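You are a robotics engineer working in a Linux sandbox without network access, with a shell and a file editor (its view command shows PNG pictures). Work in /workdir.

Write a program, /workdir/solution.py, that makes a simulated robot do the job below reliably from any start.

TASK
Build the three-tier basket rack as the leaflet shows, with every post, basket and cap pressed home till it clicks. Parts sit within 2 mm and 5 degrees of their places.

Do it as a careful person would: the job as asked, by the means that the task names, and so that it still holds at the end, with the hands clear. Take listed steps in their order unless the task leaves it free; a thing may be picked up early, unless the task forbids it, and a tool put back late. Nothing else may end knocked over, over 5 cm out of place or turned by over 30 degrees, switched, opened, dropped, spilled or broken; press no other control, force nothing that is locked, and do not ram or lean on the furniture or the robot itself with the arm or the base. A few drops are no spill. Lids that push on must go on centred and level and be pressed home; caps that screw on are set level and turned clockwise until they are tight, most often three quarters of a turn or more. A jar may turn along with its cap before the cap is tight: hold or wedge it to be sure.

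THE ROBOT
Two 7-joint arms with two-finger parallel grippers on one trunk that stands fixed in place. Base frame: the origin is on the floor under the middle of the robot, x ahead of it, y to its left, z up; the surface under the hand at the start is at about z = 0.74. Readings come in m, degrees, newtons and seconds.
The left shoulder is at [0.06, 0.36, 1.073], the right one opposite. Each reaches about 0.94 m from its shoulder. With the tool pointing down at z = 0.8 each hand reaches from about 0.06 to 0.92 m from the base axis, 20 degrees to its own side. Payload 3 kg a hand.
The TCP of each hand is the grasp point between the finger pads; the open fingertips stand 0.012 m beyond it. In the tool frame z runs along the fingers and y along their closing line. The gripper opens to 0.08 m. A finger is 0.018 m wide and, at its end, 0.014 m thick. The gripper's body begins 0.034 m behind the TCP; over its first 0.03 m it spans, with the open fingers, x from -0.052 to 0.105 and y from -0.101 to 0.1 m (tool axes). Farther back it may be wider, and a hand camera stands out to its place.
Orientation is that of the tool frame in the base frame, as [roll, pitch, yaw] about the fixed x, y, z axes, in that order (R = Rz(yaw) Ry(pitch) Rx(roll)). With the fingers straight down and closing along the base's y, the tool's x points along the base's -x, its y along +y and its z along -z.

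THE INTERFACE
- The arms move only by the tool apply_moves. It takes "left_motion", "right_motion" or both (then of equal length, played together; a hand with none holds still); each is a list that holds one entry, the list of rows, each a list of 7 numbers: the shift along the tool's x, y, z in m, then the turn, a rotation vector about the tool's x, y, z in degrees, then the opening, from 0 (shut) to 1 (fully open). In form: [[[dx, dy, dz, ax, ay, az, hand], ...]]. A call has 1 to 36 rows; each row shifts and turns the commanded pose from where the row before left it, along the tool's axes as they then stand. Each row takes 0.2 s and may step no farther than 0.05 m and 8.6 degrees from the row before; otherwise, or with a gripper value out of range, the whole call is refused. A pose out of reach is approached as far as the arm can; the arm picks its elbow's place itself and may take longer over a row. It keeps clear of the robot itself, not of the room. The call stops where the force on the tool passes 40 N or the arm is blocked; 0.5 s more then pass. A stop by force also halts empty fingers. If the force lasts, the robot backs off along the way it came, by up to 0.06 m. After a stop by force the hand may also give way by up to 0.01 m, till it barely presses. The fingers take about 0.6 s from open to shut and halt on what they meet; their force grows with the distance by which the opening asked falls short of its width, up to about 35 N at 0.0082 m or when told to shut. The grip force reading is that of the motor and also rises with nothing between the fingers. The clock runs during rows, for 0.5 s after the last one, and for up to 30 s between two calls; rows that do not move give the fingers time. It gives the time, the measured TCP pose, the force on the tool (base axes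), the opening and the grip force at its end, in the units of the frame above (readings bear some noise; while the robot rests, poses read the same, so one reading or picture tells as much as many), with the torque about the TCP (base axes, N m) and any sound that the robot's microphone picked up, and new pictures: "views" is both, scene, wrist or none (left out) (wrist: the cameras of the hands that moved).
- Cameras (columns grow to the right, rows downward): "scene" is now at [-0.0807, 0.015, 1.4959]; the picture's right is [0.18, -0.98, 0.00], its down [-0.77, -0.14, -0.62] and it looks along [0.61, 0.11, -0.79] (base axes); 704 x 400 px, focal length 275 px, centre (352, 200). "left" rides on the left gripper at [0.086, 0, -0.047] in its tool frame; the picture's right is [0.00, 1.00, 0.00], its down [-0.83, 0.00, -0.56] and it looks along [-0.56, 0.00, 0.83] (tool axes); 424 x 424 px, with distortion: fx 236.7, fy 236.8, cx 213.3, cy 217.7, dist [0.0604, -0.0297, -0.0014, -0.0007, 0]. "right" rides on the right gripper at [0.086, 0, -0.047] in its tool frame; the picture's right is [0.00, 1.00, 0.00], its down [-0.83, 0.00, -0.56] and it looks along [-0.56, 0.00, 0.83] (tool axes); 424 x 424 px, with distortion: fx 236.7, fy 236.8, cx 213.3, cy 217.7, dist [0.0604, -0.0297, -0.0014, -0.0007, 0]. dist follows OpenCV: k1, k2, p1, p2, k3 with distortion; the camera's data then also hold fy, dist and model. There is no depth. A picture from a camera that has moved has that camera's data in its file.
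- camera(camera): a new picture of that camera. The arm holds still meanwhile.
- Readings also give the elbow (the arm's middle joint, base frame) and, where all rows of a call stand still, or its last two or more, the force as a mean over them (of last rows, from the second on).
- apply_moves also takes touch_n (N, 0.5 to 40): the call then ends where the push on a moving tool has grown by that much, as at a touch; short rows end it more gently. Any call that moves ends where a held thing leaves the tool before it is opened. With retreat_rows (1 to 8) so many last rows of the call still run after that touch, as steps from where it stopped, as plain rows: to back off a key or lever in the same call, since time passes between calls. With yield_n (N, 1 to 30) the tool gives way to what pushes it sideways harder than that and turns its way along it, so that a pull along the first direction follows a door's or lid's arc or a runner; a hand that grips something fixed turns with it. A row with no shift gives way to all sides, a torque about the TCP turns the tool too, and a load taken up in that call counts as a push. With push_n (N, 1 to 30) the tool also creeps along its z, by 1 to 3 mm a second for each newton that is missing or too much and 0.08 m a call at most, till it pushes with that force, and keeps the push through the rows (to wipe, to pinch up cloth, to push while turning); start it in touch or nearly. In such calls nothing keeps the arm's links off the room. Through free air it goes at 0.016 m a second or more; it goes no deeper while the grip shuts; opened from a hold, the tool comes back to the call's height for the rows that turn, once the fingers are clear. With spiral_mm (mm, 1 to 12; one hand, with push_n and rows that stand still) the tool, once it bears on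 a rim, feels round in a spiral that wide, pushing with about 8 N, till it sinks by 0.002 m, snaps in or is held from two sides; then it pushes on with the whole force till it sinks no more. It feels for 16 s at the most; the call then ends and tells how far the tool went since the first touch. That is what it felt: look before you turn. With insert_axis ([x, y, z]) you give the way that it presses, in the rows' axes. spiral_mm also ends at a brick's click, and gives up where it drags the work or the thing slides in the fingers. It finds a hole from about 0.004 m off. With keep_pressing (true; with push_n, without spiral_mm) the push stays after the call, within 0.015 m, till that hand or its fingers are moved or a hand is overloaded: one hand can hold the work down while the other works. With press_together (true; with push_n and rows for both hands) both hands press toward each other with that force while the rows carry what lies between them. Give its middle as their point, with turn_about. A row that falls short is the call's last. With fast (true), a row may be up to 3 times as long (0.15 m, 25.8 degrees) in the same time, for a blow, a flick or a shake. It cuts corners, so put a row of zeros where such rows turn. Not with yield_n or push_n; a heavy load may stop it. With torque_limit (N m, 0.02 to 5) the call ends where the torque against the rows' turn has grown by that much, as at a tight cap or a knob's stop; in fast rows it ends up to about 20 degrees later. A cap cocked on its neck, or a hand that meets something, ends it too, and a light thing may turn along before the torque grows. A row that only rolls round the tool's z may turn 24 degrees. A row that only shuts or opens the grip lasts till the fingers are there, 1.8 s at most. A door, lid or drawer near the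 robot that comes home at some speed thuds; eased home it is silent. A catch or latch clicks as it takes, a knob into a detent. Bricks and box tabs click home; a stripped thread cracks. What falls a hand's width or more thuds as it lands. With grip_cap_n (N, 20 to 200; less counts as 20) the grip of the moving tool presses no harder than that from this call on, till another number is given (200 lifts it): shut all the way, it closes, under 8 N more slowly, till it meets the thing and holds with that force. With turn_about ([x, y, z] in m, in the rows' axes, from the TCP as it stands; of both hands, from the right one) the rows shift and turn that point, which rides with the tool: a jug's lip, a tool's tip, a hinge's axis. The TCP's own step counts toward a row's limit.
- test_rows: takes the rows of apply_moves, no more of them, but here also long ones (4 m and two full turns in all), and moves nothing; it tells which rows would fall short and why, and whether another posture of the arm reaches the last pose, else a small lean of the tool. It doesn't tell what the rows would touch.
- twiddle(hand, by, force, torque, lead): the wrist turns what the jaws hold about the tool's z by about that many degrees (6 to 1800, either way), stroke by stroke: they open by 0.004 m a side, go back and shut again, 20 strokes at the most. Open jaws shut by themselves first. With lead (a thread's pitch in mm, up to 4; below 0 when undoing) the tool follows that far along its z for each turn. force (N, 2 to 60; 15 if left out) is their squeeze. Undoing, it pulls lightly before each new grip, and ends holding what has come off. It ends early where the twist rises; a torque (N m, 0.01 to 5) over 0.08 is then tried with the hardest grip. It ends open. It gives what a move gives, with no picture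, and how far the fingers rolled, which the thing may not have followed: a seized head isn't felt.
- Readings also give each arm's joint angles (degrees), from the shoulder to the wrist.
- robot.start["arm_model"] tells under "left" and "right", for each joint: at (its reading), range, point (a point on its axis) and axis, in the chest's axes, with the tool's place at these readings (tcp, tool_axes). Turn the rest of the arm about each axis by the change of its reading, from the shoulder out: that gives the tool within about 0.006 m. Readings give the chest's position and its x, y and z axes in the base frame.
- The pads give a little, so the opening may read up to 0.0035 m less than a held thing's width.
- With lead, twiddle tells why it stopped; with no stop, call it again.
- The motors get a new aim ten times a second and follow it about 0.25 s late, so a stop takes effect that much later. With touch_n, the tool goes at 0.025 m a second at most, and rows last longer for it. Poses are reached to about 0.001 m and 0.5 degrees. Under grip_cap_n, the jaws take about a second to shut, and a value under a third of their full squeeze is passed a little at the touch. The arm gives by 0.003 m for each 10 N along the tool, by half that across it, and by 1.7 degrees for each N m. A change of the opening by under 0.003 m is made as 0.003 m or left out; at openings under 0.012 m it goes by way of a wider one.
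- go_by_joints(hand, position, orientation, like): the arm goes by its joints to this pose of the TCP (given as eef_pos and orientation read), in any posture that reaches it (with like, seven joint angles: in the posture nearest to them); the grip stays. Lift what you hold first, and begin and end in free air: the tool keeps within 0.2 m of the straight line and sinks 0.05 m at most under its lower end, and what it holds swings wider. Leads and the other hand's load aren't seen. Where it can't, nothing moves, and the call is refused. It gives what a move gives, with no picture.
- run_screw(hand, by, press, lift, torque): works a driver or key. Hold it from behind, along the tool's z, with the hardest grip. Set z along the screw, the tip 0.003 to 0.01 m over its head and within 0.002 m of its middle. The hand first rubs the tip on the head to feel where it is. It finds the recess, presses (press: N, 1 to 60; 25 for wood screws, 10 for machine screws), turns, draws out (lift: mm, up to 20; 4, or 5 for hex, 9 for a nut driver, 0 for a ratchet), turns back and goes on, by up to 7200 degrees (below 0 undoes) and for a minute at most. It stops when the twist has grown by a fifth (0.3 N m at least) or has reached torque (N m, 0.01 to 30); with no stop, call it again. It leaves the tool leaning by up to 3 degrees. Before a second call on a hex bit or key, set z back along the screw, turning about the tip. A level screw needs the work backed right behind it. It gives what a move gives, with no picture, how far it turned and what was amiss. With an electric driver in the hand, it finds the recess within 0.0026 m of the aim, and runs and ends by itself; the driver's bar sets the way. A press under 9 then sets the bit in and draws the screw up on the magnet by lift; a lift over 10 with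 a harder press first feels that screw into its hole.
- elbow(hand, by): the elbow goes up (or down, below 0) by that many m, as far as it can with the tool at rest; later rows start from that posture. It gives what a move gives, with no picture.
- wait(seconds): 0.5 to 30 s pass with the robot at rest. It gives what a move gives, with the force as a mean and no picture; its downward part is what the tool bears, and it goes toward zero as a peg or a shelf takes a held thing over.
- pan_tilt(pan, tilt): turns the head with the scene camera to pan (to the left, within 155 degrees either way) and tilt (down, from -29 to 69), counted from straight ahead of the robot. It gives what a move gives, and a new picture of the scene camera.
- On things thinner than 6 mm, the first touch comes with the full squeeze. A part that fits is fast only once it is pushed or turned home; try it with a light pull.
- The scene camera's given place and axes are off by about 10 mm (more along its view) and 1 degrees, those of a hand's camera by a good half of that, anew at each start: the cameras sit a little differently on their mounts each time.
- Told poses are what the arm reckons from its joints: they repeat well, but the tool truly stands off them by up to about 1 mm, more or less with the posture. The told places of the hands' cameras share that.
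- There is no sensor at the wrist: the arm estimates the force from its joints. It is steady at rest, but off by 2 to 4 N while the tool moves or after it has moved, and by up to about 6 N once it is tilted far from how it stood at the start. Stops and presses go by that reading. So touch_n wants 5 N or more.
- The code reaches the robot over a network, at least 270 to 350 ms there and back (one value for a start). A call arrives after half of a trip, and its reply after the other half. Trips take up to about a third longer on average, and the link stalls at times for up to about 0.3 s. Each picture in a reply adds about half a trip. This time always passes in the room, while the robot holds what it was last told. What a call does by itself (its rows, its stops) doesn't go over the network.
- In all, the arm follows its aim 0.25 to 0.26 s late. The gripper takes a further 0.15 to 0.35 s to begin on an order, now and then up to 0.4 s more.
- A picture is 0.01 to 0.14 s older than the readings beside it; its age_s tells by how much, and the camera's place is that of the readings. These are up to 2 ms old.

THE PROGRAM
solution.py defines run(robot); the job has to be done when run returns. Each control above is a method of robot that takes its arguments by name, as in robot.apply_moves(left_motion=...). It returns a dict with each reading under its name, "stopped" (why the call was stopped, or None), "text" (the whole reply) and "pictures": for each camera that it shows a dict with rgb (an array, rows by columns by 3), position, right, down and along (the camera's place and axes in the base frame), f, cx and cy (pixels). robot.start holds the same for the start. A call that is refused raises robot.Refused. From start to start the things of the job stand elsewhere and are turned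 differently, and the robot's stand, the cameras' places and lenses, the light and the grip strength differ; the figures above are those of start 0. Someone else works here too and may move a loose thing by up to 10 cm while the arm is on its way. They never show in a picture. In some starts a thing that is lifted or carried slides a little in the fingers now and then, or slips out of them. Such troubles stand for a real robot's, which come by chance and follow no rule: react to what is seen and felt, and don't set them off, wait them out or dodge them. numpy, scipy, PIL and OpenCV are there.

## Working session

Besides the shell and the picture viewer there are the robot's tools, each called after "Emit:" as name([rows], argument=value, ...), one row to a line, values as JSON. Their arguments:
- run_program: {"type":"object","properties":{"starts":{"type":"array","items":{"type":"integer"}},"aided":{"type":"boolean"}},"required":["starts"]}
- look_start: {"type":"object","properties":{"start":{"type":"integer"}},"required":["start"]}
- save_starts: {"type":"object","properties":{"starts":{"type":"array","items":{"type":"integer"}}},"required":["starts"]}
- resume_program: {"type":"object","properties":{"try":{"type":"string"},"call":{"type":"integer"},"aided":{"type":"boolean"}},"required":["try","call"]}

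Start 0 reads:
clock: 0.0
left_eef_pos: [0.5003, 0.2654, 1.0414]
left_orientation: [-180.0, 0.0, 180.0]
left_ft_force: [0.0, 0.0, 0.0]
left_wrist_torque: [0.0, 0.0, 0.0]
left_finger_gap: 0.0799
left_grip_force: 0.1
left_joint angles: [5.6, -14.7, 6.3, 139.4, 2.0, 55.2, 10.6]
left_elbow: [0.0581, 0.351, 1.399]
right_eef_pos: [0.6095, -0.1848, 1.0201]
right_orientation: [180.0, 0.0, 180.0]
right_ft_force: [0.0, 0.0, 0.0]
right_wrist_torque: [0.0, 0.0, 0.0]
right_finger_gap: 0.0799
right_grip_force: 0.0
right_joint angles: [12.0, 7.9, 5.9, 116.4, -1.0, 55.8, 18.4]
right_elbow: [0.18, -0.326, 1.375]
chest position: [0.0, -0.0001, 1.0729]
chest axes: [[1.0, 0.0, 0.0], [0.0, 1.0, 0.0], [0.0, 0.0, 1.0]]
head pan, tilt: [10.2, 51.8]
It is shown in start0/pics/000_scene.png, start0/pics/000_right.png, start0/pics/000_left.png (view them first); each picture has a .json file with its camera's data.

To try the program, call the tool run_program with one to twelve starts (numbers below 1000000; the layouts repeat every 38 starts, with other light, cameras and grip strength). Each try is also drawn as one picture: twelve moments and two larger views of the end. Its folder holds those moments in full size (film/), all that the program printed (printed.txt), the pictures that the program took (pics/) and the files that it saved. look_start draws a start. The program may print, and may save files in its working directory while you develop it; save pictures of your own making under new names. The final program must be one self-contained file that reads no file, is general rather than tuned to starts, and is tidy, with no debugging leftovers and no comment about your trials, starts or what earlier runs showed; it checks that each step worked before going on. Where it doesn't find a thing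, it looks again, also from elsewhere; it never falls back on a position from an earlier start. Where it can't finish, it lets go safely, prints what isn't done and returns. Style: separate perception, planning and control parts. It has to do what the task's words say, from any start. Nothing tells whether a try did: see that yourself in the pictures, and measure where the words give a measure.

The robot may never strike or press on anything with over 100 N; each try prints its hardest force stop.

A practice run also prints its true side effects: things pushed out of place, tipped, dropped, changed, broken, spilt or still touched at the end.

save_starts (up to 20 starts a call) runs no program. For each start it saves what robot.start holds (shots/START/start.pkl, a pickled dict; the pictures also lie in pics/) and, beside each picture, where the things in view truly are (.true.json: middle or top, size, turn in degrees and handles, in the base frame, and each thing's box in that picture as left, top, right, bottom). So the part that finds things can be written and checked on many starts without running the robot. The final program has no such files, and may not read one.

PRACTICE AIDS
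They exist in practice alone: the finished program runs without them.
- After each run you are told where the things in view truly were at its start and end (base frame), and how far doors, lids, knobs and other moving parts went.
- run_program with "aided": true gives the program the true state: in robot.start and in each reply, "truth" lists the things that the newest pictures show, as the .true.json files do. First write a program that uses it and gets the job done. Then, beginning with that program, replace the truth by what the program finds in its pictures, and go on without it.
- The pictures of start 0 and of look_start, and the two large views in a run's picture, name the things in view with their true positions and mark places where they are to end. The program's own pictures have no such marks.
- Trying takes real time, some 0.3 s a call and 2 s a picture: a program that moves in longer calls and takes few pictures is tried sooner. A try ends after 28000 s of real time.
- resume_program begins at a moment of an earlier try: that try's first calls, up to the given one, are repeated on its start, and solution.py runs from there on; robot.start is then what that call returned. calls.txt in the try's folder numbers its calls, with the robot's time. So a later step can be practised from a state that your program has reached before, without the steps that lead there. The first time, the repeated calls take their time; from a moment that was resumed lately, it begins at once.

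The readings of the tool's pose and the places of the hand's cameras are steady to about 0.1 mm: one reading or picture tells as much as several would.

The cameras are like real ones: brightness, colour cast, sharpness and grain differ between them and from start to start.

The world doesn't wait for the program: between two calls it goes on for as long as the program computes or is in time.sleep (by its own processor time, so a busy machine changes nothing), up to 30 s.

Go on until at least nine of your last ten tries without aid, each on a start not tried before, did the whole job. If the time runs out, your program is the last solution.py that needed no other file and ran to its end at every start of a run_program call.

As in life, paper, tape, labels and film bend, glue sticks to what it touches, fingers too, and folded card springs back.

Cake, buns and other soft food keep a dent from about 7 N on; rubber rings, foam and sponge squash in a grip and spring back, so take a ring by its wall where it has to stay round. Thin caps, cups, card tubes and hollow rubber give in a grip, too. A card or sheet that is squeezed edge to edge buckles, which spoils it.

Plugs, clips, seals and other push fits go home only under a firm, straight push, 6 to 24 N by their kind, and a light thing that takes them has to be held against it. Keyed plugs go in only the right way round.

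```bash
cd /workdir; ls -laR . | head -60; cat start0/pics/*.json; nproc; free -g; python3 -c "import numpy, scipy, cv2; print(numpy.__version__, scipy.__version__, cv2.__version__)"
```

```text
.:
total 16
drwxr-xr-x  4 agent agent 4096 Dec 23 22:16 .
drwxr-xr-x 22 root  root  4096 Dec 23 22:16 ..
drwxr-xr-x  2 agent agent 4096 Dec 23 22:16 pics
drwxr-xr-x  3 agent agent 4096 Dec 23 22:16 start0

./pics:
total 8
drwxr-xr-x 2 agent agent 4096 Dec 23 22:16 .
drwxr-xr-x 4 agent agent 4096 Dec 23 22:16 ..

./start0:
total 12
drwxr-xr-x 3 agent agent 4096 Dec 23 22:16 .
drwxr-xr-x 4 agent agent 4096 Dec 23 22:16 ..
drwxr-xr-x 2 agent agent 4096 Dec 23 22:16 pics

./start0/pics:
total 936
drwxr-xr-x 2 agent agent   4096 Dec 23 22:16 .
drwxr-xr-x 3 agent agent   4096 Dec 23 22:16 ..
-rw-r--r-- 1 agent agent    276 Jan  1  1970 000_left.json
-rw-r--r-- 1 agent agent 271091 Jan  1  1970 000_left.png
-rw-r--r-- 1 agent agent    276 Jan  1  1970 000_right.json
-rw-r--r-- 1 agent agent 255374 Jan  1  1970 000_right.png
-rw-r--r-- 1 agent agent    197 Jan  1  1970 000_scene.json
-rw-r--r-- 1 agent agent 404429 Jan  1  1970 000_scene.png
{"position": [0.4149, 0.2656, 1.0885], "right": [-0.0014, 1.0, -0.0003], "down": [0.8261, 0.0013, 0.5635], "along": [0.5635, 0.0006, -0.8261], "f": 236.7, "cx": 213.3, "cy": 217.7, "fy": 236.8, "dist": [0.0604, -0.0297, -0.0014, -0.0007, 0], "model": "radial", "age_s": 0.037}{"position": [0.5235, -0.1841, 1.0675], "right": [-0.0009, 1.0, -0.0004], "down": [0.8261, 0.001, 0.5634], "along": [0.5634, 0.0001, -0.8261], "f": 236.7, "cx": 213.3, "cy": 217.7, "fy": 236.8, "dist": [0.0604, -0.0297, -0.0014, -0.0007, 0], "model": "radial", "age_s": 0.044}{"position": [-0.0807, 0.015, 1.4959], "right": [0.1765, -0.9843, 0.0], "down": [-0.7738, -0.1388, -0.618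], "along": [0.6083, 0.1091, -0.7862], "f": 274.8, "cx": 352.0, "cy": 200.0, "age_s": 0.052}2
               total        used        free      shared  buff/cache   available
Mem:               3           0           3           0           0           3
Swap:              0           0           0
2.3.5 1.16.1 4.12.0
```

View /workdir/start0/pics/000_scene.png

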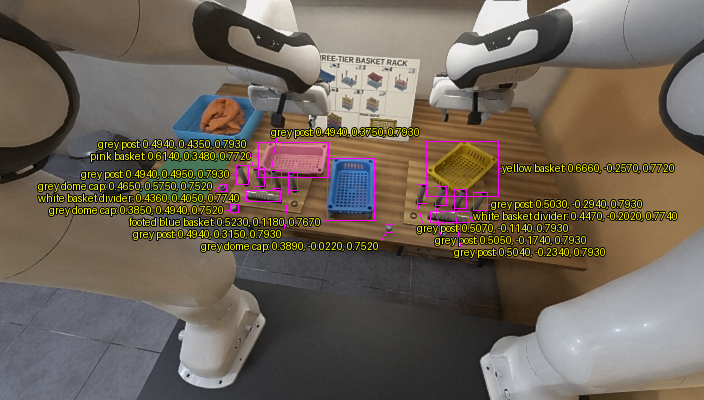

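View /workdir/start0/pics/000_right.png

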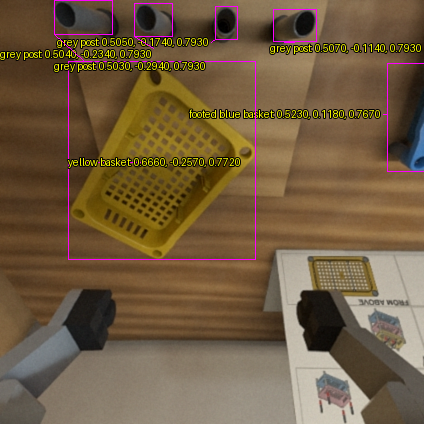

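View /workdir/start0/pics/000_left.png

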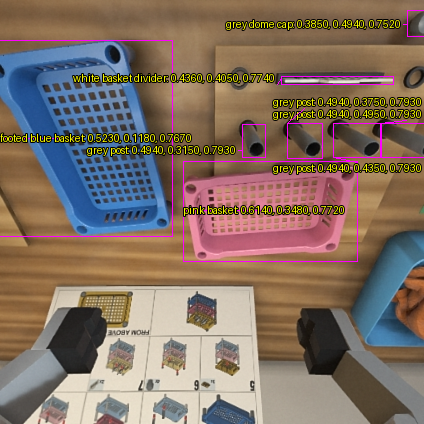

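Emit:
save_starts(starts=[0,1,2,3,4,5,6,7,8,9,10,11,12,13,14,15,16,17,18,19])

```text
shots/0: start.pkl, pics/000_scene.true.json, pics/000_right.true.json, pics/000_left.true.json
shots/1: start.pkl, pics/000_scene.true.json, pics/000_right.true.json, pics/000_left.true.json
shots/2: start.pkl, pics/000_scene.true.json, pics/000_right.true.json, pics/000_left.true.json
shots/3: start.pkl, pics/000_scene.true.json, pics/000_right.true.json, pics/000_left.true.json
shots/4: start.pkl, pics/000_scene.true.json, pics/000_right.true.json, pics/000_left.true.json
shots/5: start.pkl, pics/000_scene.true.json, pics/000_right.true.json, pics/000_left.true.json
shots/6: start.pkl, pics/000_scene.true.json, pics/000_right.true.json, pics/000_left.true.json
shots/7: start.pkl, pics/000_scene.true.json, pics/000_right.true.json, pics/000_left.true.json
shots/8: start.pkl, pics/000_scene.true.json, pics/000_right.true.json, pics/000_left.true.json
shots/9: start.pkl, pics/000_scene.true.json, pics/000_right.true.json, pics/000_left.true.json
shots/10: start.pkl, pics/000_scene.true.json, pics/000_right.true.json, pics/000_left.true.json
shots/11: start.pkl, pics/000_scene.true.json, pics/000_right.true.json, pics/000_left.true.json
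shots/12: start.pkl, pics/000_scene.true.json, pics/000_right.true.json, pics/000_left.true.json
shots/13: start.pkl, pics/000_scene.true.json, pics/000_right.true.json, pics/000_left.true.json
shots/14: start.pkl, pics/000_scene.true.json, pics/000_right.true.json, pics/000_left.true.json
shots/15: start.pkl, pics/000_scene.true.json, pics/000_right.true.json, pics/000_left.true.json
shots/16: start.pkl, pics/000_scene.true.json, pics/000_right.true.json, pics/000_left.true.json
shots/17: start.pkl, pics/000_scene.true.json, pics/000_right.true.json, pics/000_left.true.json
shots/18: start.pkl, pics/000_scene.true.json, pics/000_right.true.json, pics/000_left.true.json
shots/19: start.pkl, pics/000_scene.true.json, pics/000_right.true.json, pics/000_left.true.json
```

Emit:
look_start(start=1)

```text
clock: 0.0
left_eef_pos: [0.5952, 0.2934, 1.0138]
left_orientation: [-179.9, 0.1, -179.9]
left_ft_force: [0.0, 0.0, 0.0]
left_wrist_torque: [0.0, 0.0, 0.0]
left_finger_gap: 0.0799
left_grip_force: 0.0
left_joint angles: [5.6, 2.2, 1.5, 124.8, 0.0, 53.0, 7.2]
left_elbow: [0.1539, 0.3487, 1.3859]
right_eef_pos: [0.6411, -0.2351, 1.0227]
right_orientation: [-180.0, 0.1, -179.9]
right_ft_force: [0.0, 0.0, 0.0]
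right_wrist_torque: [0.0, 0.0, 0.0]
right_finger_gap: 0.0799
right_grip_force: 0.0
right_joint angles: [7.5, 10.5, 4.9, 112.4, -1.0, 57.0, 12.8]
right_elbow: [0.1969, -0.3349, 1.369]
chest position: [-0.0002, 0.0001, 1.073]
chest axes: [[1.0, 0.0004, 0.0], [-0.0004, 1.0, 0.0], [0.0, 0.0, 1.0]]
head pan, tilt: [-3.4, 48.0]
pictures: runs/002_start1/pics/000_scene.png, runs/002_start1/pics/000_right.png, runs/002_start1/pics/000_left.png
```

```bash
cd /workdir; ls shots/0 shots/0/pics; cat shots/0/pics/000_scene.true.json; echo; python3 -c "
import pickle
d=pickle.load(open('shots/0/start.pkl','rb'))
for k,v in d.items():
    if k=='pictures':
        for kk,vv in v.items(): print(kk,{a:(b if a!='rgb' else b.shape) for a,b in vv.items()})
    else: print(k,':',v)
"
```

```text
shots/0:
pics
start.pkl

shots/0/pics:
000_left.json
000_left.png
000_left.true.json
000_right.json
000_right.png
000_right.true.json
000_scene.json
000_scene.png
000_scene.true.json
{"time_s": 0.0, "things": [{"name": "footed blue basket", "centre": [0.523, 0.118, 0.767], "size": [0.232, 0.148, 0.054], "yaw": 6.0, "tilt": 0, "foot_top_z": [0.74, 0.794], "box": [327, 158, 374, 220]}, {"name": "white basket divider", "centre": [0.436, 0.405, 0.774], "size": [0.116, 0.002, 0.05], "yaw": -90.0, "tilt": 0, "foot_top_z": [0.749, 0.799], "box": [246, 190, 280, 201]}, {"name": "white basket divider", "centre": [0.447, -0.202, 0.774], "size": [0.116, 0.002, 0.05], "yaw": -91.0, "tilt": 0, "foot_top_z": [0.749, 0.799], "box": [430, 211, 469, 222]}, {"name": "pink basket", "centre": [0.614, 0.348, 0.772], "size": [0.232, 0.148, 0.046], "yaw": 96.0, "tilt": 0, "foot_top_z": [0.749, 0.795], "box": [258, 142, 328, 177]}, {"name": "yellow basket", "centre": [0.666, -0.257, 0.772], "size": [0.232, 0.148, 0.046],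 "yaw": 142.0, "tilt": 0, "foot_top_z": [0.749, 0.795], "box": [426, 141, 498, 196]}, {"name": "grey post", "centre": [0.494, 0.495, 0.793], "size": [0.017, 0.017, 0.088], "yaw": 90.0, "tilt": 0, "foot_top_z": [0.749, 0.837], "box": [236, 165, 248, 184]}, {"name": "grey post", "centre": [0.494, 0.435, 0.793], "size": [0.017, 0.017, 0.088], "yaw": 90.0, "tilt": 0, "foot_top_z": [0.749, 0.837], "box": [253, 168, 264, 186]}, {"name": "grey post", "centre": [0.494, 0.375, 0.793], "size": [0.017, 0.017, 0.088], "yaw": 90.0, "tilt": 0, "foot_top_z": [0.749, 0.837], "box": [271, 170, 281, 188]}, {"name": "grey post", "centre": [0.494, 0.315, 0.793], "size": [0.017, 0.017, 0.088], "yaw": 90.0, "tilt": 0, "foot_top_z": [0.749, 0.837], "box": [288, 172, 297, 190]}, {"name": "grey post", "centre": [0.507, -0.114, 0.793], "size": [0.017, 0.017, 0.088], "yaw": 89.0, "tilt": 0, "foot_top_z": [0.749, 0.837], "box": [417, 184, 427, 203]}, {"name": "grey post", "centre": [0.505, -0.174, 0.793], "size": [0.017, 0.017, 0.088], "yaw": 89.0, "tilt": 0, "foot_top_z": [0.749, 0.837], "box": [435, 186, 446, 205]}, {"name": "grey post", "centre": [0.504, -0.234, 0.793], "size": [0.017, 0.017, 0.088], "yaw": 89.0, "tilt": 0, "foot_top_z": [0.749, 0.837], "box": [454, 189, 466, 208]}, {"name": "grey post", "centre": [0.503, -0.294, 0.793], "size": [0.017, 0.017, 0.088], "yaw": 89.0, "tilt": 0, "foot_top_z": [0.749, 0.837], "box": [473, 192, 487, 210]}, {"name": "grey dome cap", "centre": [0.465, 0.575, 0.752], "size": [0.022, 0.022, 0.024], "yaw": -82.0, "tilt": 180, "foot_top_z": [0.74, 0.764], "box": [219, 184, 226, 191]}, {"name": "grey dome cap", "centre": [0.385, 0.494, 0.752], "size": [0.022, 0.022, 0.024], "yaw": -176.0, "tilt": 0, "foot_top_z": [0.74, 0.764], "box": [230, 204, 238, 212]},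 {"name": "grey dome cap", "centre": [0.389, -0.022, 0.752], "size": [0.022, 0.022, 0.024], "yaw": -16.0, "tilt": 0, "foot_top_z": [0.74, 0.764], "box": [385, 224, 393, 232]}]}
stopped : None
text : clock: 0.0
left_eef_pos: [0.5003, 0.2654, 1.0414]
left_orientation: [-180.0, 0.0, 180.0]
left_ft_force: [0.0, 0.0, 0.0]
left_wrist_torque: [0.0, 0.0, 0.0]
left_finger_gap: 0.0799
left_grip_force: 0.1
left_joint angles: [5.6, -14.7, 6.3, 139.4, 2.0, 55.2, 10.6]
left_elbow: [0.0581, 0.351, 1.399]
right_eef_pos: [0.6095, -0.1848, 1.0201]
right_orientation: [180.0, 0.0, 180.0]
right_ft_force: [0.0, 0.0, 0.0]
right_wrist_torque: [0.0, 0.0, 0.0]
right_finger_gap: 0.0799
right_grip_force: 0.0
right_joint angles: [12.0, 7.9, 5.9, 116.4, -1.0, 55.8, 18.4]
right_elbow: [0.18, -0.326, 1.375]
chest position: [0.0, -0.0001, 1.0729]
chest axes: [[1.0, 0.0, 0.0], [0.0, 1.0, 0.0], [0.0, 0.0, 1.0]]
head pan, tilt: [10.2, 51.8]
clock : 0.0
left_eef_pos : [0.5003, 0.2654, 1.0414]
left_orientation : [-180.0, 0.0, 180.0]
left_ft_force : [0.0, 0.0, 0.0]
left_wrist_torque : [0.0, 0.0, 0.0]
left_finger_gap : 0.0799
left_grip_force : 0.1
left_joint angles : [5.6, -14.7, 6.3, 139.4, 2.0, 55.2, 10.6]
left_elbow : [0.0581, 0.351, 1.399]
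right_eef_pos : [0.6095, -0.1848, 1.0201]
right_orientation : [180.0, 0.0, 180.0]
right_ft_force : [0.0, 0.0, 0.0]
right_wrist_torque : [0.0, 0.0, 0.0]
right_finger_gap : 0.0799
right_grip_force : 0.0
right_joint angles : [12.0, 7.9, 5.9, 116.4, -1.0, 55.8, 18.4]
right_elbow : [0.18, -0.326, 1.375]
chest position : [0.0, -0.0001, 1.0729]
chest axes : [[1.0, 0.0, 0.0], [0.0, 1.0, 0.0], [0.0, 0.0, 1.0]]
head pan, tilt : [10.2, 51.8]
scene {'position': array([-0.0807,  0.015 ,  1.4959]), 'right': array([ 0.1765, -0.9843,  0.    ]), 'down': array([-0.7738, -0.1388, -0.618 ]), 'along': array([ 0.6083,  0.1091, -0.7862]), 'f': 274.8, 'cx': 352.0, 'cy': 200.0, 'age_s': 0.052, 'rgb': (400, 704, 3)}
right {'position': array([ 0.5235, -0.1841,  1.0675]), 'right': array([-9.e-04,  1.e+00, -4.e-04]), 'down': array([0.8261, 0.001 , 0.5634]), 'along': array([ 5.634e-01,  1.000e-04, -8.261e-01]), 'f': 236.7, 'cx': 213.3, 'cy': 217.7, 'fy': 236.8, 'dist': array([ 0.0604, -0.0297, -0.0014, -0.0007,  0.    ]), 'model': 'radial', 'age_s': 0.044, 'rgb': (424, 424, 3)}
left {'position': array([0.4149, 0.2656, 1.0885]), 'right': array([-1.4e-03,  1.0e+00, -3.0e-04]), 'down': array([0.8261, 0.0013, 0.5635]), 'along': array([ 5.635e-01,  6.000e-04, -8.261e-01]), 'f': 236.7, 'cx': 213.3, 'cy': 217.7, 'fy': 236.8, 'dist': array([ 0.0604, -0.0297, -0.0014, -0.0007,  0.    ]), 'model': 'radial', 'age_s': 0.037, 'rgb': (424, 424, 3)}
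arm_model : {'left': {'at': [5.62, -14.75, 6.3, 139.42, 1.95, 55.24, 10.63], 'range': [[-164.0, 164.0], [-99.0, 99.0], [-164.0, 164.0], [6.0, 174.0], [-164.0, 164.0], [-33.0, 179.0], [-209.0, 119.0]], 'point': [[0.06, 0.36, 0.0], [0.06, 0.36, 0.0], [-0.0201, 0.3679, 0.3056], [0.058, 0.3511, 0.3265], [0.4138, 0.2816, 0.1754], [0.4138, 0.2816, 0.1754], [0.5003, 0.2654, 0.0684]], 'axis': [[0.0, 0.0, -1.0], [0.0979, 0.9952, 0.0], [0.2534, -0.0249, -0.967], [0.203, 0.9788, 0.028], [-0.8077, 0.1513, 0.5698], [0.1841, 0.9829, 0.0], [-0.0004, 0.0001, 1.0]], 'slides': [False, False, False, False, False, False, False], 'tcp': [0.5004, 0.2654, -0.0316], 'tool_axes': [[-1.0, -0.0004, -0.0004], [-0.0004, 1.0, -0.0001], [0.0004, -0.0001, -1.0]]}, 'right': {'at': [12.0, 7.89, 5.86, 116.37, -0.98, 55.76, 18.38], 'range': [[-164.0, 164.0], [-99.0, 99.0], [-164.0, 164.0], [6.0, 174.0], [-164.0, 164.0], [-33.0, 179.0], [-209.0, 119.0]], 'point': [[0.06, -0.36, 0.0], [0.06, -0.36, 0.0], [0.1024, -0.351, 0.313], [0.1802, -0.3258, 0.3018], [0.526, -0.2125, 0.1541], [0.526, -0.2125, 0.1541], [0.6096, -0.1848, 0.0471]], 'axis': [[0.0, 0.0, 1.0], [-0.208, 0.9781, 0.0], [0.1342, 0.0285, 0.9905], [-0.3059, 0.952, 0.014], [0.7849, 0.2605, -0.5623], [-0.315, 0.9491, -0.0001], [0.0005, 0.0001, -1.0]], 'slides': [False, False, False, False, False, False, False], 'tcp': [0.6096, -0.1848, -0.0529], 'tool_axes': [[-1.0, 0.0002, -0.0005], [0.0002, 1.0, 0.0001], [0.0005, 0.0001, -1.0]]}}
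```

Emit:
save_starts(starts=[20,21,22,23,24,25,26,27,28,29,30,31,32,33,34,35,36,37])

```text
shots/20: start.pkl, pics/000_scene.true.json, pics/000_right.true.json, pics/000_left.true.json
shots/21: start.pkl, pics/000_scene.true.json, pics/000_right.true.json, pics/000_left.true.json
shots/22: start.pkl, pics/000_scene.true.json, pics/000_right.true.json, pics/000_left.true.json
shots/23: start.pkl, pics/000_scene.true.json, pics/000_right.true.json, pics/000_left.true.json
shots/24: start.pkl, pics/000_scene.true.json, pics/000_right.true.json, pics/000_left.true.json
shots/25: start.pkl, pics/000_scene.true.json, pics/000_right.true.json, pics/000_left.true.json
shots/26: start.pkl, pics/000_scene.true.json, pics/000_right.true.json, pics/000_left.true.json
shots/27: start.pkl, pics/000_scene.true.json, pics/000_right.true.json, pics/000_left.true.json
shots/28: start.pkl, pics/000_scene.true.json, pics/000_right.true.json, pics/000_left.true.json
shots/29: start.pkl, pics/000_scene.true.json, pics/000_right.true.json, pics/000_left.true.json
shots/30: start.pkl, pics/000_scene.true.json, pics/000_right.true.json, pics/000_left.true.json
shots/31: start.pkl, pics/000_scene.true.json, pics/000_right.true.json, pics/000_left.true.json
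shots/32: start.pkl, pics/000_scene.true.json, pics/000_right.true.json, pics/000_left.true.json
shots/33: start.pkl, pics/000_scene.true.json, pics/000_right.true.json, pics/000_left.true.json
shots/34: start.pkl, pics/000_scene.true.json, pics/000_right.true.json, pics/000_left.true.json
shots/35: start.pkl, pics/000_scene.true.json, pics/000_right.true.json, pics/000_left.true.json
shots/36: start.pkl, pics/000_scene.true.json, pics/000_right.true.json, pics/000_left.true.json
shots/37: start.pkl, pics/000_scene.true.json, pics/000_right.true.json, pics/000_left.true.json
```

```bash
cd /workdir; cat > /tmp/mont.py <<'EOF'
import pickle, numpy as np, cv2, sys
from PIL import Image
def load(s): return pickle.load(open(f'/workdir/shots/{s}/start.pkl','rb'))
for g in range(0,38,8):
    ims=[load(s)['pictures']['scene']['rgb'].copy() for s in range(g,min(g+8,38))]
    for i,im in enumerate(ims): cv2.putText(im,str(g+i),(10,380),0,1,(255,255,0),2)
    while len(ims)<8: ims.append(np.zeros_like(ims[0]))
    M=np.vstack([np.hstack(ims[i:i+2]) for i in range(0,8,2)])
    Image.fromarray(M).save(f'/tmp/m{g}.png')
EOF
python3 /tmp/mont.py; python3 - <<'EOF'
import json
for s in range(38):
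    seen={}
    for c in ['scene','left','right']:
        for t in json.load(open(f'/workdir/shots/{s}/pics/000_{c}.true.json'))['things']:
            seen[(t['name'],tuple(t['centre']))]=t
    from collections import Counter
    print(s,dict(Counter(k[0] for k in seen)))
EOF
```

```text
0 {'footed blue basket': 1, 'white basket divider': 2, 'pink basket': 1, 'yellow basket': 1, 'grey post': 8, 'grey dome cap': 3}
1 {'footed blue basket': 1, 'white basket divider': 2, 'pink basket': 1, 'yellow basket': 1, 'grey post': 8, 'grey dome cap': 3}
2 {'footed blue basket': 1, 'white basket divider': 2, 'pink basket': 1, 'yellow basket': 1, 'grey post': 8, 'grey dome cap': 3}
3 {'footed blue basket': 1, 'white basket divider': 2, 'pink basket': 1, 'yellow basket': 1, 'grey post': 8, 'grey dome cap': 3}
4 {'footed blue basket': 1, 'white basket divider': 2, 'pink basket': 1, 'yellow basket': 1, 'grey post': 8, 'grey dome cap': 3}
5 {'footed blue basket': 1, 'white basket divider': 2, 'pink basket': 1, 'yellow basket': 1, 'grey post': 8, 'grey dome cap': 3}
6 {'footed blue basket': 1, 'white basket divider': 2, 'pink basket': 1, 'yellow basket': 1, 'grey post': 8, 'grey dome cap': 3}
7 {'footed blue basket': 1, 'white basket divider': 2, 'pink basket': 1, 'yellow basket': 1, 'grey post': 8, 'grey dome cap': 3}
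8 {'footed blue basket': 1, 'white basket divider': 2, 'pink basket': 1, 'yellow basket': 1, 'grey post': 8, 'grey dome cap': 3}
9 {'footed blue basket': 1, 'white basket divider': 2, 'pink basket': 1, 'yellow basket': 1, 'grey post': 8, 'grey dome cap': 3}
10 {'footed blue basket': 1, 'white basket divider': 2, 'pink basket': 1, 'yellow basket': 1, 'grey post': 8, 'grey dome cap': 3}
11 {'footed blue basket': 1, 'white basket divider': 2, 'pink basket': 1, 'yellow basket': 1, 'grey post': 8, 'grey dome cap': 3}
12 {'footed blue basket': 1, 'white basket divider': 2, 'pink basket': 1, 'yellow basket': 1, 'grey post': 8, 'grey dome cap': 3}
13 {'footed blue basket': 1, 'white basket divider': 2, 'pink basket': 1, 'yellow basket': 1, 'grey post': 8, 'grey dome cap': 3}
14 {'footed blue basket': 1, 'white basket divider': 2, 'pink basket': 1, 'yellow basket': 1, 'grey post': 8, 'grey dome cap': 3}
15 {'footed blue basket': 1, 'white basket divider': 2, 'pink basket': 1, 'yellow basket': 1, 'grey post': 8, 'grey dome cap': 3}
16 {'footed blue basket': 1, 'white basket divider': 2, 'pink basket': 1, 'yellow basket': 1, 'grey post': 8, 'grey dome cap': 3}
17 {'footed blue basket': 1, 'white basket divider': 2, 'pink basket': 1, 'yellow basket': 1, 'grey post': 8, 'grey dome cap': 3}
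18 {'footed blue basket': 1, 'white basket divider': 2, 'pink basket': 1, 'yellow basket': 1, 'grey post': 8, 'grey dome cap': 3}
19 {'footed blue basket': 1, 'white basket divider': 2, 'pink basket': 1, 'yellow basket': 1, 'grey post': 8, 'grey dome cap': 3}
20 {'footed blue basket': 1, 'white basket divider': 2, 'pink basket': 1, 'yellow basket': 1, 'grey post': 8, 'grey dome cap': 3}
21 {'footed blue basket': 1, 'white basket divider': 2, 'pink basket': 1, 'yellow basket': 1, 'grey post': 8, 'grey dome cap': 3}
22 {'footed blue basket': 1, 'white basket divider': 2, 'pink basket': 1, 'yellow basket': 1, 'grey post': 8, 'grey dome cap': 3}
23 {'footed blue basket': 1, 'white basket divider': 2, 'pink basket': 1, 'yellow basket': 1, 'grey post': 8, 'grey dome cap': 3}
24 {'footed blue basket': 1, 'white basket divider': 2, 'pink basket': 1, 'yellow basket': 1, 'grey post': 8, 'grey dome cap': 3}
25 {'footed blue basket': 1, 'white basket divider': 2, 'pink basket': 1, 'yellow basket': 1, 'grey post': 8, 'grey dome cap': 3}
26 {'footed blue basket': 1, 'white basket divider': 2, 'pink basket': 1, 'yellow basket': 1, 'grey post': 8, 'grey dome cap': 3}
27 {'footed blue basket': 1, 'white basket divider': 2, 'pink basket': 1, 'yellow basket': 1, 'grey post': 8, 'grey dome cap': 3}
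28 {'footed blue basket': 1, 'white basket divider': 2, 'pink basket': 1, 'yellow basket': 1, 'grey post': 8, 'grey dome cap': 3}
29 {'footed blue basket': 1, 'white basket divider': 2, 'pink basket': 1, 'yellow basket': 1, 'grey post': 8, 'grey dome cap': 3}
30 {'footed blue basket': 1, 'white basket divider': 2, 'pink basket': 1, 'yellow basket': 1, 'grey post': 8, 'grey dome cap': 3}
31 {'footed blue basket': 1, 'white basket divider': 2, 'pink basket': 1, 'yellow basket': 1, 'grey post': 8, 'grey dome cap': 3}
32 {'footed blue basket': 1, 'white basket divider': 2, 'pink basket': 1, 'yellow basket': 1, 'grey post': 8, 'grey dome cap': 3}
33 {'footed blue basket': 1, 'white basket divider': 2, 'pink basket': 1, 'yellow basket': 1, 'grey post': 8, 'grey dome cap': 3}
34 {'footed blue basket': 1, 'white basket divider': 2, 'pink basket': 1, 'yellow basket': 1, 'grey post': 8, 'grey dome cap': 3}
35 {'footed blue basket': 1, 'white basket divider': 2, 'pink basket': 1, 'yellow basket': 1, 'grey post': 8, 'grey dome cap': 3}
36 {'footed blue basket': 1, 'white basket divider': 2, 'pink basket': 1, 'yellow basket': 1, 'grey post': 8, 'grey dome cap': 3}
37 {'footed blue basket': 1, 'white basket divider': 2, 'pink basket': 1, 'yellow basket': 1, 'grey post': 8, 'grey dome cap': 3}
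```

View /tmp/m0.png

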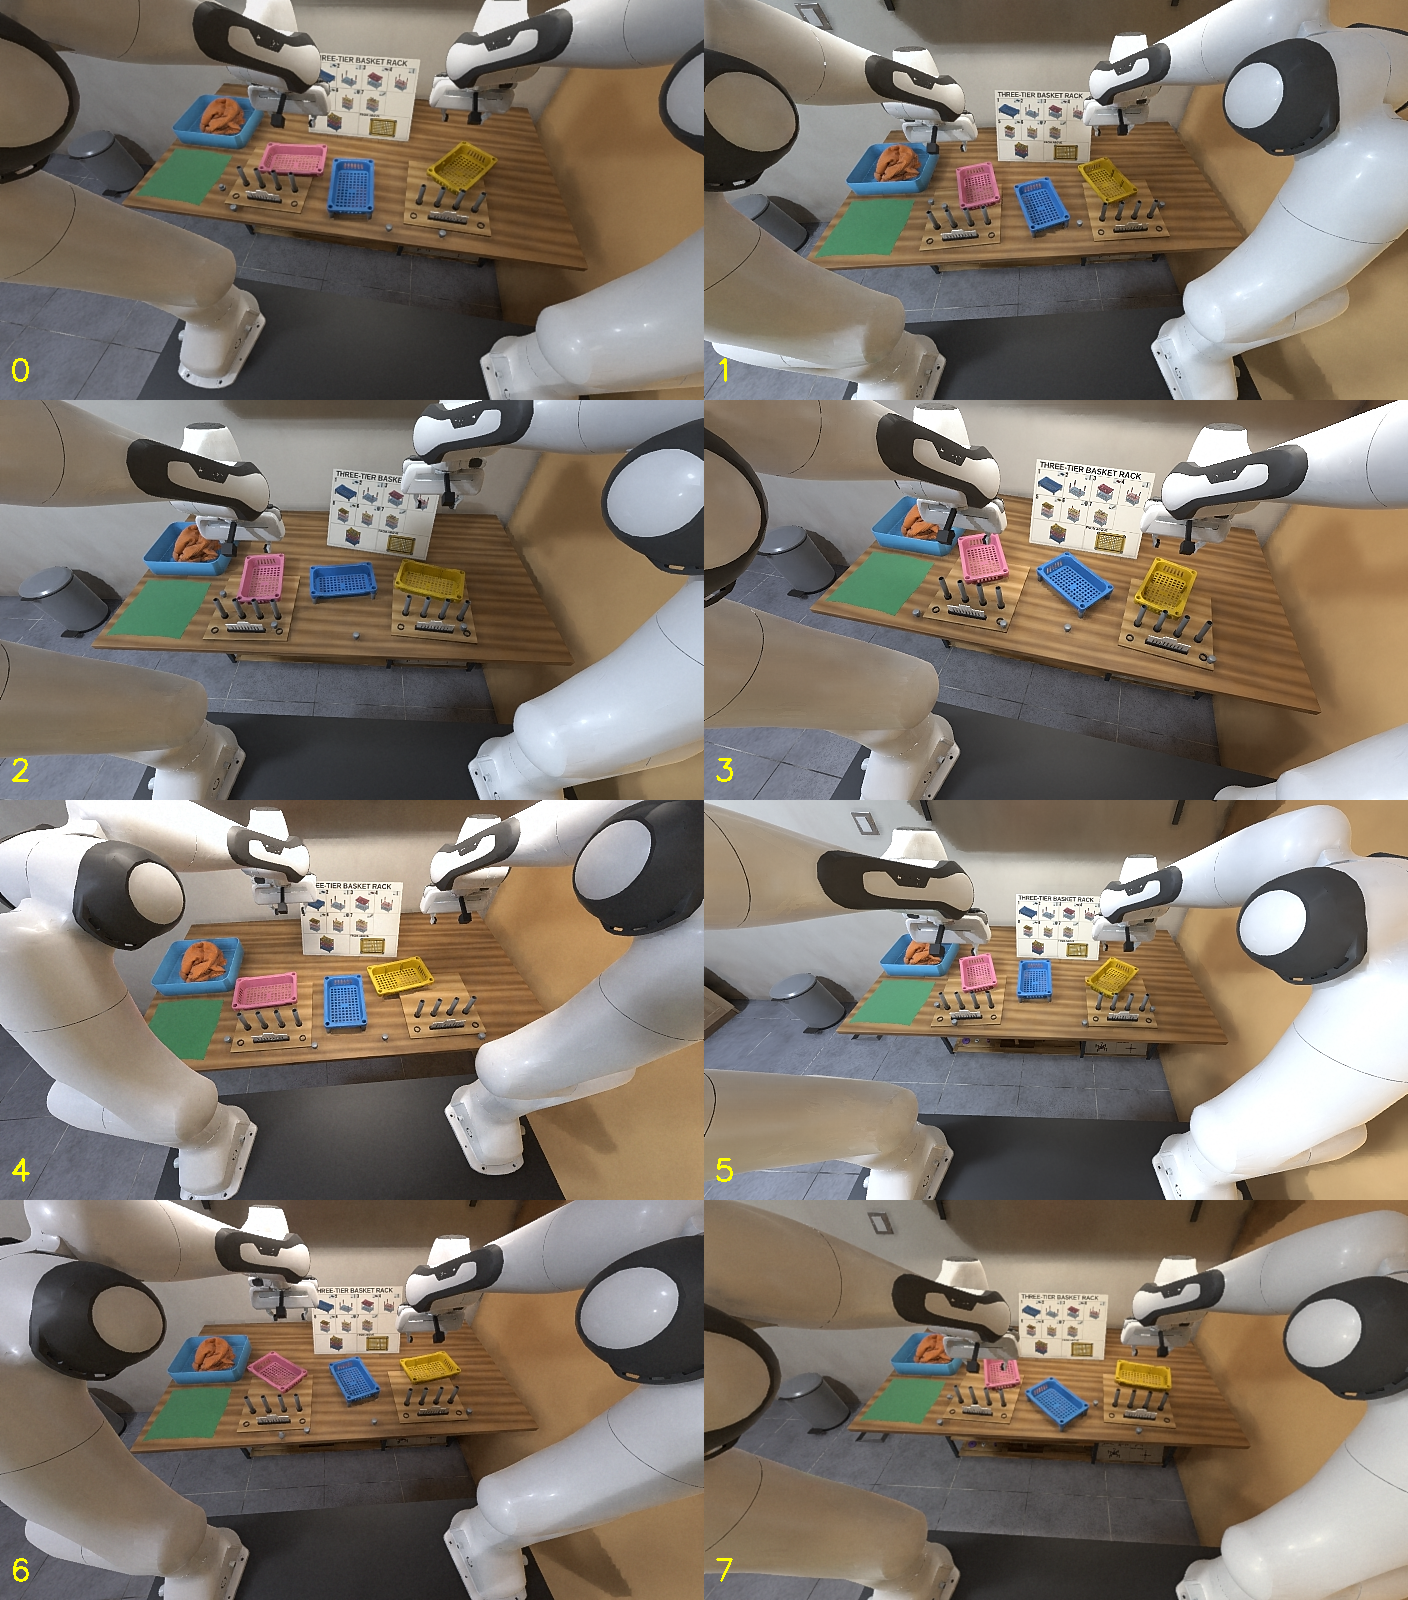

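```bash
cd /workdir; python3 - <<'EOF'
import json
for s in range(38):
    seen={}
    for c in ['scene','left','right']:
        for t in json.load(open(f'/workdir/shots/{s}/pics/000_{c}.true.json'))['things']:
            seen[(t['name'],tuple(t['centre']))]=t
    def f(n): return [t for k,t in seen.items() if n in k[0]]
    o=f'{s:2d} '
    for n in ['blue','pink','yellow']:
        t=f(n)[0]; o+=f"{n[0]}({t['centre'][0]:.3f},{t['centre'][1]:.3f},{t['foot_top_z'][0]:.3f},{t['yaw']:.0f},{t['tilt']}) "
    for t in f('divider'): o+=f"d({t['centre'][0]:.3f},{t['centre'][1]:.3f},{t['yaw']:.0f}) "
    for t in f('cap'): o+=f"c({t['centre'][0]:.3f},{t['centre'][1]:.3f},{t['centre'][2]:.3f},t{t['tilt']}) "
    print(o, set((t['tilt'],t['centre'][2]) for t in f('post')))
EOF
```

```text
 0 b(0.523,0.118,0.740,6,0) p(0.614,0.348,0.749,96,0) y(0.666,-0.257,0.749,142,0) d(0.436,0.405,-90) d(0.447,-0.202,-91) c(0.465,0.575,0.752,t180) c(0.385,0.494,0.752,t0) c(0.389,-0.022,0.752,t0)  {(0, 0.793)}
 1 b(0.552,0.014,0.740,-162,0) p(0.662,0.264,0.749,-165,0) y(0.661,-0.255,0.749,-158,0) d(0.432,0.295,-87) d(0.430,-0.301,-89) c(0.573,0.379,0.761,t0) c(0.600,0.436,0.761,t0) c(0.470,-0.125,0.752,t0)  {(0, 0.793)}
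 2 b(0.631,0.067,0.740,98,0) p(0.631,0.358,0.749,8,0) y(0.641,-0.249,0.749,-106,0) d(0.417,0.363,-89) d(0.444,-0.239,-95) c(0.563,0.488,0.761,t0) c(0.436,0.275,0.761,t0) c(0.412,0.010,0.752,t0)  {(0, 0.793)}
 3 b(0.628,0.101,0.740,-128,0) p(0.667,0.437,0.749,29,0) y(0.668,-0.201,0.749,162,0) d(0.430,0.401,-89) d(0.451,-0.203,-95) c(0.402,0.555,0.752,t0) c(0.416,0.277,0.761,t0) c(0.453,0.089,0.752,t0)  {(0, 0.793)}
 4 b(0.459,-0.002,0.740,-1,0) p(0.529,0.289,0.749,94,0) y(0.561,-0.229,0.749,-79,0) d(0.332,0.255,-90) d(0.332,-0.355,-90) c(0.347,0.405,0.752,t0) c(0.298,0.108,0.752,t0) c(0.309,-0.132,0.752,t0)  {(0, 0.793)}
 5 b(0.736,0.105,0.740,4,0) p(0.766,0.369,0.749,-160,0) y(0.755,-0.245,0.749,-38,0) d(0.521,0.358,-85) d(0.534,-0.260,-90) c(0.490,0.394,0.761,t0) c(0.576,0.493,0.761,t0) c(0.511,-0.109,0.752,t0)  {(0, 0.793)}
 6 b(0.672,-0.058,0.740,-162,0) p(0.734,0.269,0.749,48,0) y(0.718,-0.400,0.749,-77,0) d(0.482,0.255,-90) d(0.482,-0.355,-90) c(0.437,0.130,0.752,t0) c(0.424,0.221,0.753,t134) c(0.461,-0.122,0.752,t0)  {(0, 0.793)}
 7 b(0.651,0.057,0.740,-136,0) p(0.833,0.317,0.749,-164,0) y(0.825,-0.313,0.749,78,0) d(0.590,0.364,-93) d(0.603,-0.267,-94) c(0.537,0.495,0.752,t0) c(0.677,0.507,0.751,t69) c(0.672,-0.103,0.752,t0)  {(0, 0.793)}
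 8 b(0.678,-0.065,0.740,-22,0) p(0.691,0.204,0.749,85,0) y(0.715,-0.398,0.749,166,0) d(0.508,0.257,-98) d(0.466,-0.360,-87) c(0.432,0.255,0.752,t0) c(0.471,0.193,0.761,t0) c(0.509,-0.077,0.752,t0)  {(0, 0.793)}
 9 b(0.693,-0.010,0.740,-86,0) p(0.748,0.302,0.749,-74,0) y(0.789,-0.312,0.749,-167,0) d(0.527,0.309,-99) d(0.532,-0.305,-90) c(0.597,0.422,0.761,t0) c(0.496,0.178,0.761,t0) c(0.513,-0.040,0.752,t0)  {(0, 0.793)}
10 b(0.588,-0.028,0.740,11,0) p(0.746,0.334,0.737,77,7) y(0.746,-0.310,0.749,-103,0) d(0.482,0.305,-90) d(0.492,-0.317,-91) c(0.507,0.171,0.761,t0) c(0.438,0.193,0.752,t0) c(0.475,-0.199,0.761,t0)  {(0, 0.793)}
11 b(0.473,-0.006,0.740,-170,0) p(0.616,0.302,0.749,140,0) y(0.635,-0.345,0.749,130,0) d(0.400,0.289,-92) d(0.382,-0.305,-90) c(0.403,0.394,0.761,t0) c(0.306,0.252,0.751,t68) c(0.433,-0.116,0.751,t90)  {(0, 0.793)}
12 b(0.527,0.063,0.740,-20,0) p(0.660,0.346,0.749,-19,0) y(0.683,-0.263,0.749,-176,0) d(0.443,0.345,-89) d(0.448,-0.231,-85) c(0.387,0.272,0.752,t0) c(0.388,0.353,0.752,t0) c(0.463,-0.127,0.761,t0)  {(0, 0.793)}
13 b(0.619,0.012,0.740,156,0) p(0.731,0.315,0.749,-99,0) y(0.727,-0.208,0.749,174,0) d(0.495,0.372,-106) d(0.505,-0.266,-87) c(0.542,0.477,0.761,t0) c(0.418,0.343,0.752,t180) c(0.523,-0.134,0.761,t0)  {(0, 0.793)}
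14 b(0.606,0.027,0.740,175,0) p(0.730,0.300,0.749,-45,0) y(0.739,-0.269,0.749,129,0) d(0.490,0.372,-92) d(0.482,-0.255,-90) c(0.440,0.410,0.752,t0) c(0.538,0.239,0.761,t0) c(0.436,-0.135,0.752,t0)  {(0, 0.793)}
15 b(0.654,0.100,0.740,179,0) p(0.737,0.376,0.749,-90,0) y(0.806,-0.294,0.738,157,5) d(0.530,0.361,-86) d(0.545,-0.264,-90) c(0.516,0.492,0.761,t0) c(0.509,0.280,0.761,t0) c(0.552,-0.020,0.752,t0)  {(0, 0.793)}
16 b(0.567,0.096,0.740,44,0) p(0.636,0.380,0.749,-171,0) y(0.616,-0.193,0.749,-86,0) d(0.389,0.422,-92) d(0.382,-0.205,-90) c(0.338,0.361,0.752,t0) c(0.341,0.491,0.751,t69) c(0.376,0.105,0.752,t0)  {(0, 0.793)}
17 b(0.566,0.010,0.740,3,0) p(0.732,0.256,0.749,-21,0) y(0.747,-0.314,0.738,-3,5) d(0.492,0.325,-94) d(0.482,-0.305,-90) c(0.437,0.263,0.752,t0) c(0.486,0.155,0.752,t0) c(0.521,-0.156,0.752,t0)  {(0, 0.793)}
18 b(0.675,-0.009,0.740,-7,0) p(0.728,0.309,0.749,59,0) y(0.720,-0.245,0.749,-28,0) d(0.478,0.296,-90) d(0.475,-0.293,-93) c(0.522,0.452,0.752,t0) c(0.494,-0.068,0.752,t0) c(0.442,-0.409,0.761,t0)  {(0, 0.793)}
19 b(0.633,0.071,0.740,-172,0) p(0.781,0.327,0.749,113,0) y(0.736,-0.285,0.749,64,0) d(0.546,0.357,-92) d(0.532,-0.255,-90) c(0.615,0.525,0.752,t180) c(0.582,0.226,0.761,t0) c(0.603,-0.106,0.752,t0)  {(0, 0.793)}
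20 b(0.778,-0.001,0.740,100,0) p(0.837,0.295,0.749,-98,0) y(0.809,-0.321,0.749,-51,0) d(0.605,0.299,-90) d(0.572,-0.296,-93) c(0.588,0.426,0.761,t0) c(0.637,0.170,0.761,t0) c(0.537,-0.103,0.752,t0)  {(0, 0.793)}
21 b(0.632,0.024,0.740,107,0) p(0.620,0.317,0.749,-79,0) y(0.674,-0.290,0.749,59,0) d(0.432,0.355,-90) d(0.455,-0.274,-89) c(0.409,0.466,0.761,t0) c(0.567,0.502,0.752,t0) c(0.416,-0.094,0.752,t0)  {(0, 0.793)}
22 b(0.706,0.035,0.740,-176,0) p(0.798,0.346,0.737,95,8) y(0.797,-0.302,0.749,-119,0) d(0.532,0.355,-90) d(0.550,-0.276,-86) c(0.558,0.505,0.752,t0) c(0.489,0.209,0.752,t0) c(0.512,0.006,0.752,t0)  {(0, 0.793)}
23 b(0.705,0.075,0.740,-13,0) p(0.855,0.332,0.749,92,0) y(0.890,-0.230,0.738,2,5) d(0.655,0.347,-87) d(0.630,-0.262,-91) c(0.589,0.478,0.752,t0) c(0.587,0.364,0.752,t0) c(0.666,-0.060,0.752,t0)  {(0, 0.793)}
24 b(0.531,-0.052,0.740,89,0) p(0.647,0.221,0.749,-67,0) y(0.663,-0.414,0.749,13,0) d(0.418,0.253,-87) d(0.432,-0.355,-90) c(0.487,0.381,0.761,t0) c(0.574,0.382,0.761,t0) c(0.414,-0.167,0.752,t0)  {(0, 0.793)}
25 b(0.610,0.025,0.740,-161,0) p(0.775,0.320,0.749,-55,0) y(0.779,-0.303,0.749,-11,0) d(0.561,0.364,-96) d(0.538,-0.261,-88) c(0.583,0.534,0.752,t180) c(0.485,0.453,0.752,t0) c(0.467,-0.156,0.752,t180)  {(0, 0.793)}
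26 b(0.652,0.015,0.740,-89,0) p(0.759,0.330,0.749,-65,0) y(0.751,-0.268,0.749,179,0) d(0.527,0.314,-93) d(0.522,-0.301,-87) c(0.505,0.414,0.761,t0) c(0.521,0.209,0.761,t0) c(0.526,-0.079,0.752,t0)  {(0, 0.793)}
27 b(0.660,0.059,0.740,-4,0) p(0.755,0.302,0.749,-22,0) y(0.703,-0.287,0.749,-77,0) d(0.532,0.355,-90) d(0.522,-0.271,-91) c(0.580,0.483,0.761,t0) c(0.701,0.488,0.761,t0) c(0.546,-0.089,0.752,t0)  {(0, 0.793)}
28 b(0.687,0.046,0.740,-89,0) p(0.752,0.356,0.737,-70,6) y(0.744,-0.290,0.737,-119,6) d(0.491,0.341,-90) d(0.482,-0.255,-90) c(0.461,0.375,0.761,t0) c(0.440,0.291,0.752,t0) c(0.451,-0.048,0.752,t0)  {(0, 0.793)}
29 b(0.505,-0.041,0.740,-4,0) p(0.672,0.207,0.749,103,0) y(0.678,-0.395,0.749,134,0) d(0.423,0.251,-94) d(0.432,-0.355,-90) c(0.431,0.404,0.752,t0) c(0.390,0.102,0.751,t69) c(0.415,-0.182,0.752,t0)  {(0, 0.793)}
30 b(0.754,0.008,0.740,78,0) p(0.874,0.275,0.749,13,0) y(0.851,-0.348,0.749,-2,0) d(0.632,0.305,-90) d(0.643,-0.300,-94) c(0.606,0.484,0.752,t0) c(0.632,0.200,0.761,t0) c(0.621,-0.037,0.752,t0)  {(0, 0.793)}
31 b(0.611,0.004,0.740,59,0) p(0.740,0.336,0.749,-97,0) y(0.730,-0.305,0.749,77,0) d(0.545,0.312,-94) d(0.534,-0.295,-98) c(0.493,0.399,0.753,t134) c(0.489,0.344,0.752,t0) c(0.525,-0.185,0.761,t0)  {(0, 0.793)}
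32 b(0.704,0.067,0.740,85,0) p(0.751,0.367,0.749,-67,0) y(0.776,-0.206,0.749,-102,0) d(0.523,0.372,-95) d(0.563,-0.270,-83) c(0.526,0.497,0.761,t0) c(0.555,0.240,0.761,t0) c(0.530,-0.139,0.761,t0)  {(0, 0.793)}
33 b(0.673,-0.017,0.740,-5,0) p(0.741,0.225,0.738,-6,5) y(0.707,-0.233,0.749,5,0) d(0.473,0.294,-95) d(0.493,-0.323,-86) c(0.497,0.451,0.752,t0) c(0.445,0.308,0.761,t0) c(0.448,-0.086,0.752,t0)  {(0, 0.793)}
34 b(0.805,0.056,0.740,-173,0) p(0.858,0.295,0.749,174,0) y(0.877,-0.212,0.749,-46,0) d(0.639,0.377,-93) d(0.636,-0.248,-91) c(0.585,0.460,0.752,t0) c(0.634,0.207,0.752,t180) c(0.619,-0.036,0.752,t0)  {(0, 0.793)}
35 b(0.647,0.092,0.740,21,0) p(0.732,0.364,0.749,-133,0) y(0.731,-0.203,0.749,155,0) d(0.499,0.381,-94) d(0.475,-0.244,-92) c(0.437,0.456,0.752,t0) c(0.436,0.372,0.752,t0) c(0.452,0.048,0.752,t0)  {(0, 0.793)}
36 b(0.661,0.002,0.740,104,0) p(0.713,0.360,0.749,179,0) y(0.712,-0.321,0.749,-160,0) d(0.482,0.305,-90) d(0.490,-0.314,-88) c(0.570,0.430,0.761,t0) c(0.436,0.202,0.752,t0) c(0.474,-0.116,0.752,t0)  {(0, 0.793)}
37 b(0.738,0.014,0.740,-24,0) p(0.865,0.313,0.749,135,0) y(0.859,-0.259,0.749,-72,0) d(0.632,0.305,-90) d(0.647,-0.322,-90) c(0.656,0.484,0.752,t180) c(0.595,0.155,0.752,t0) c(0.606,-0.156,0.752,t0)  {(0, 0.793)}
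```

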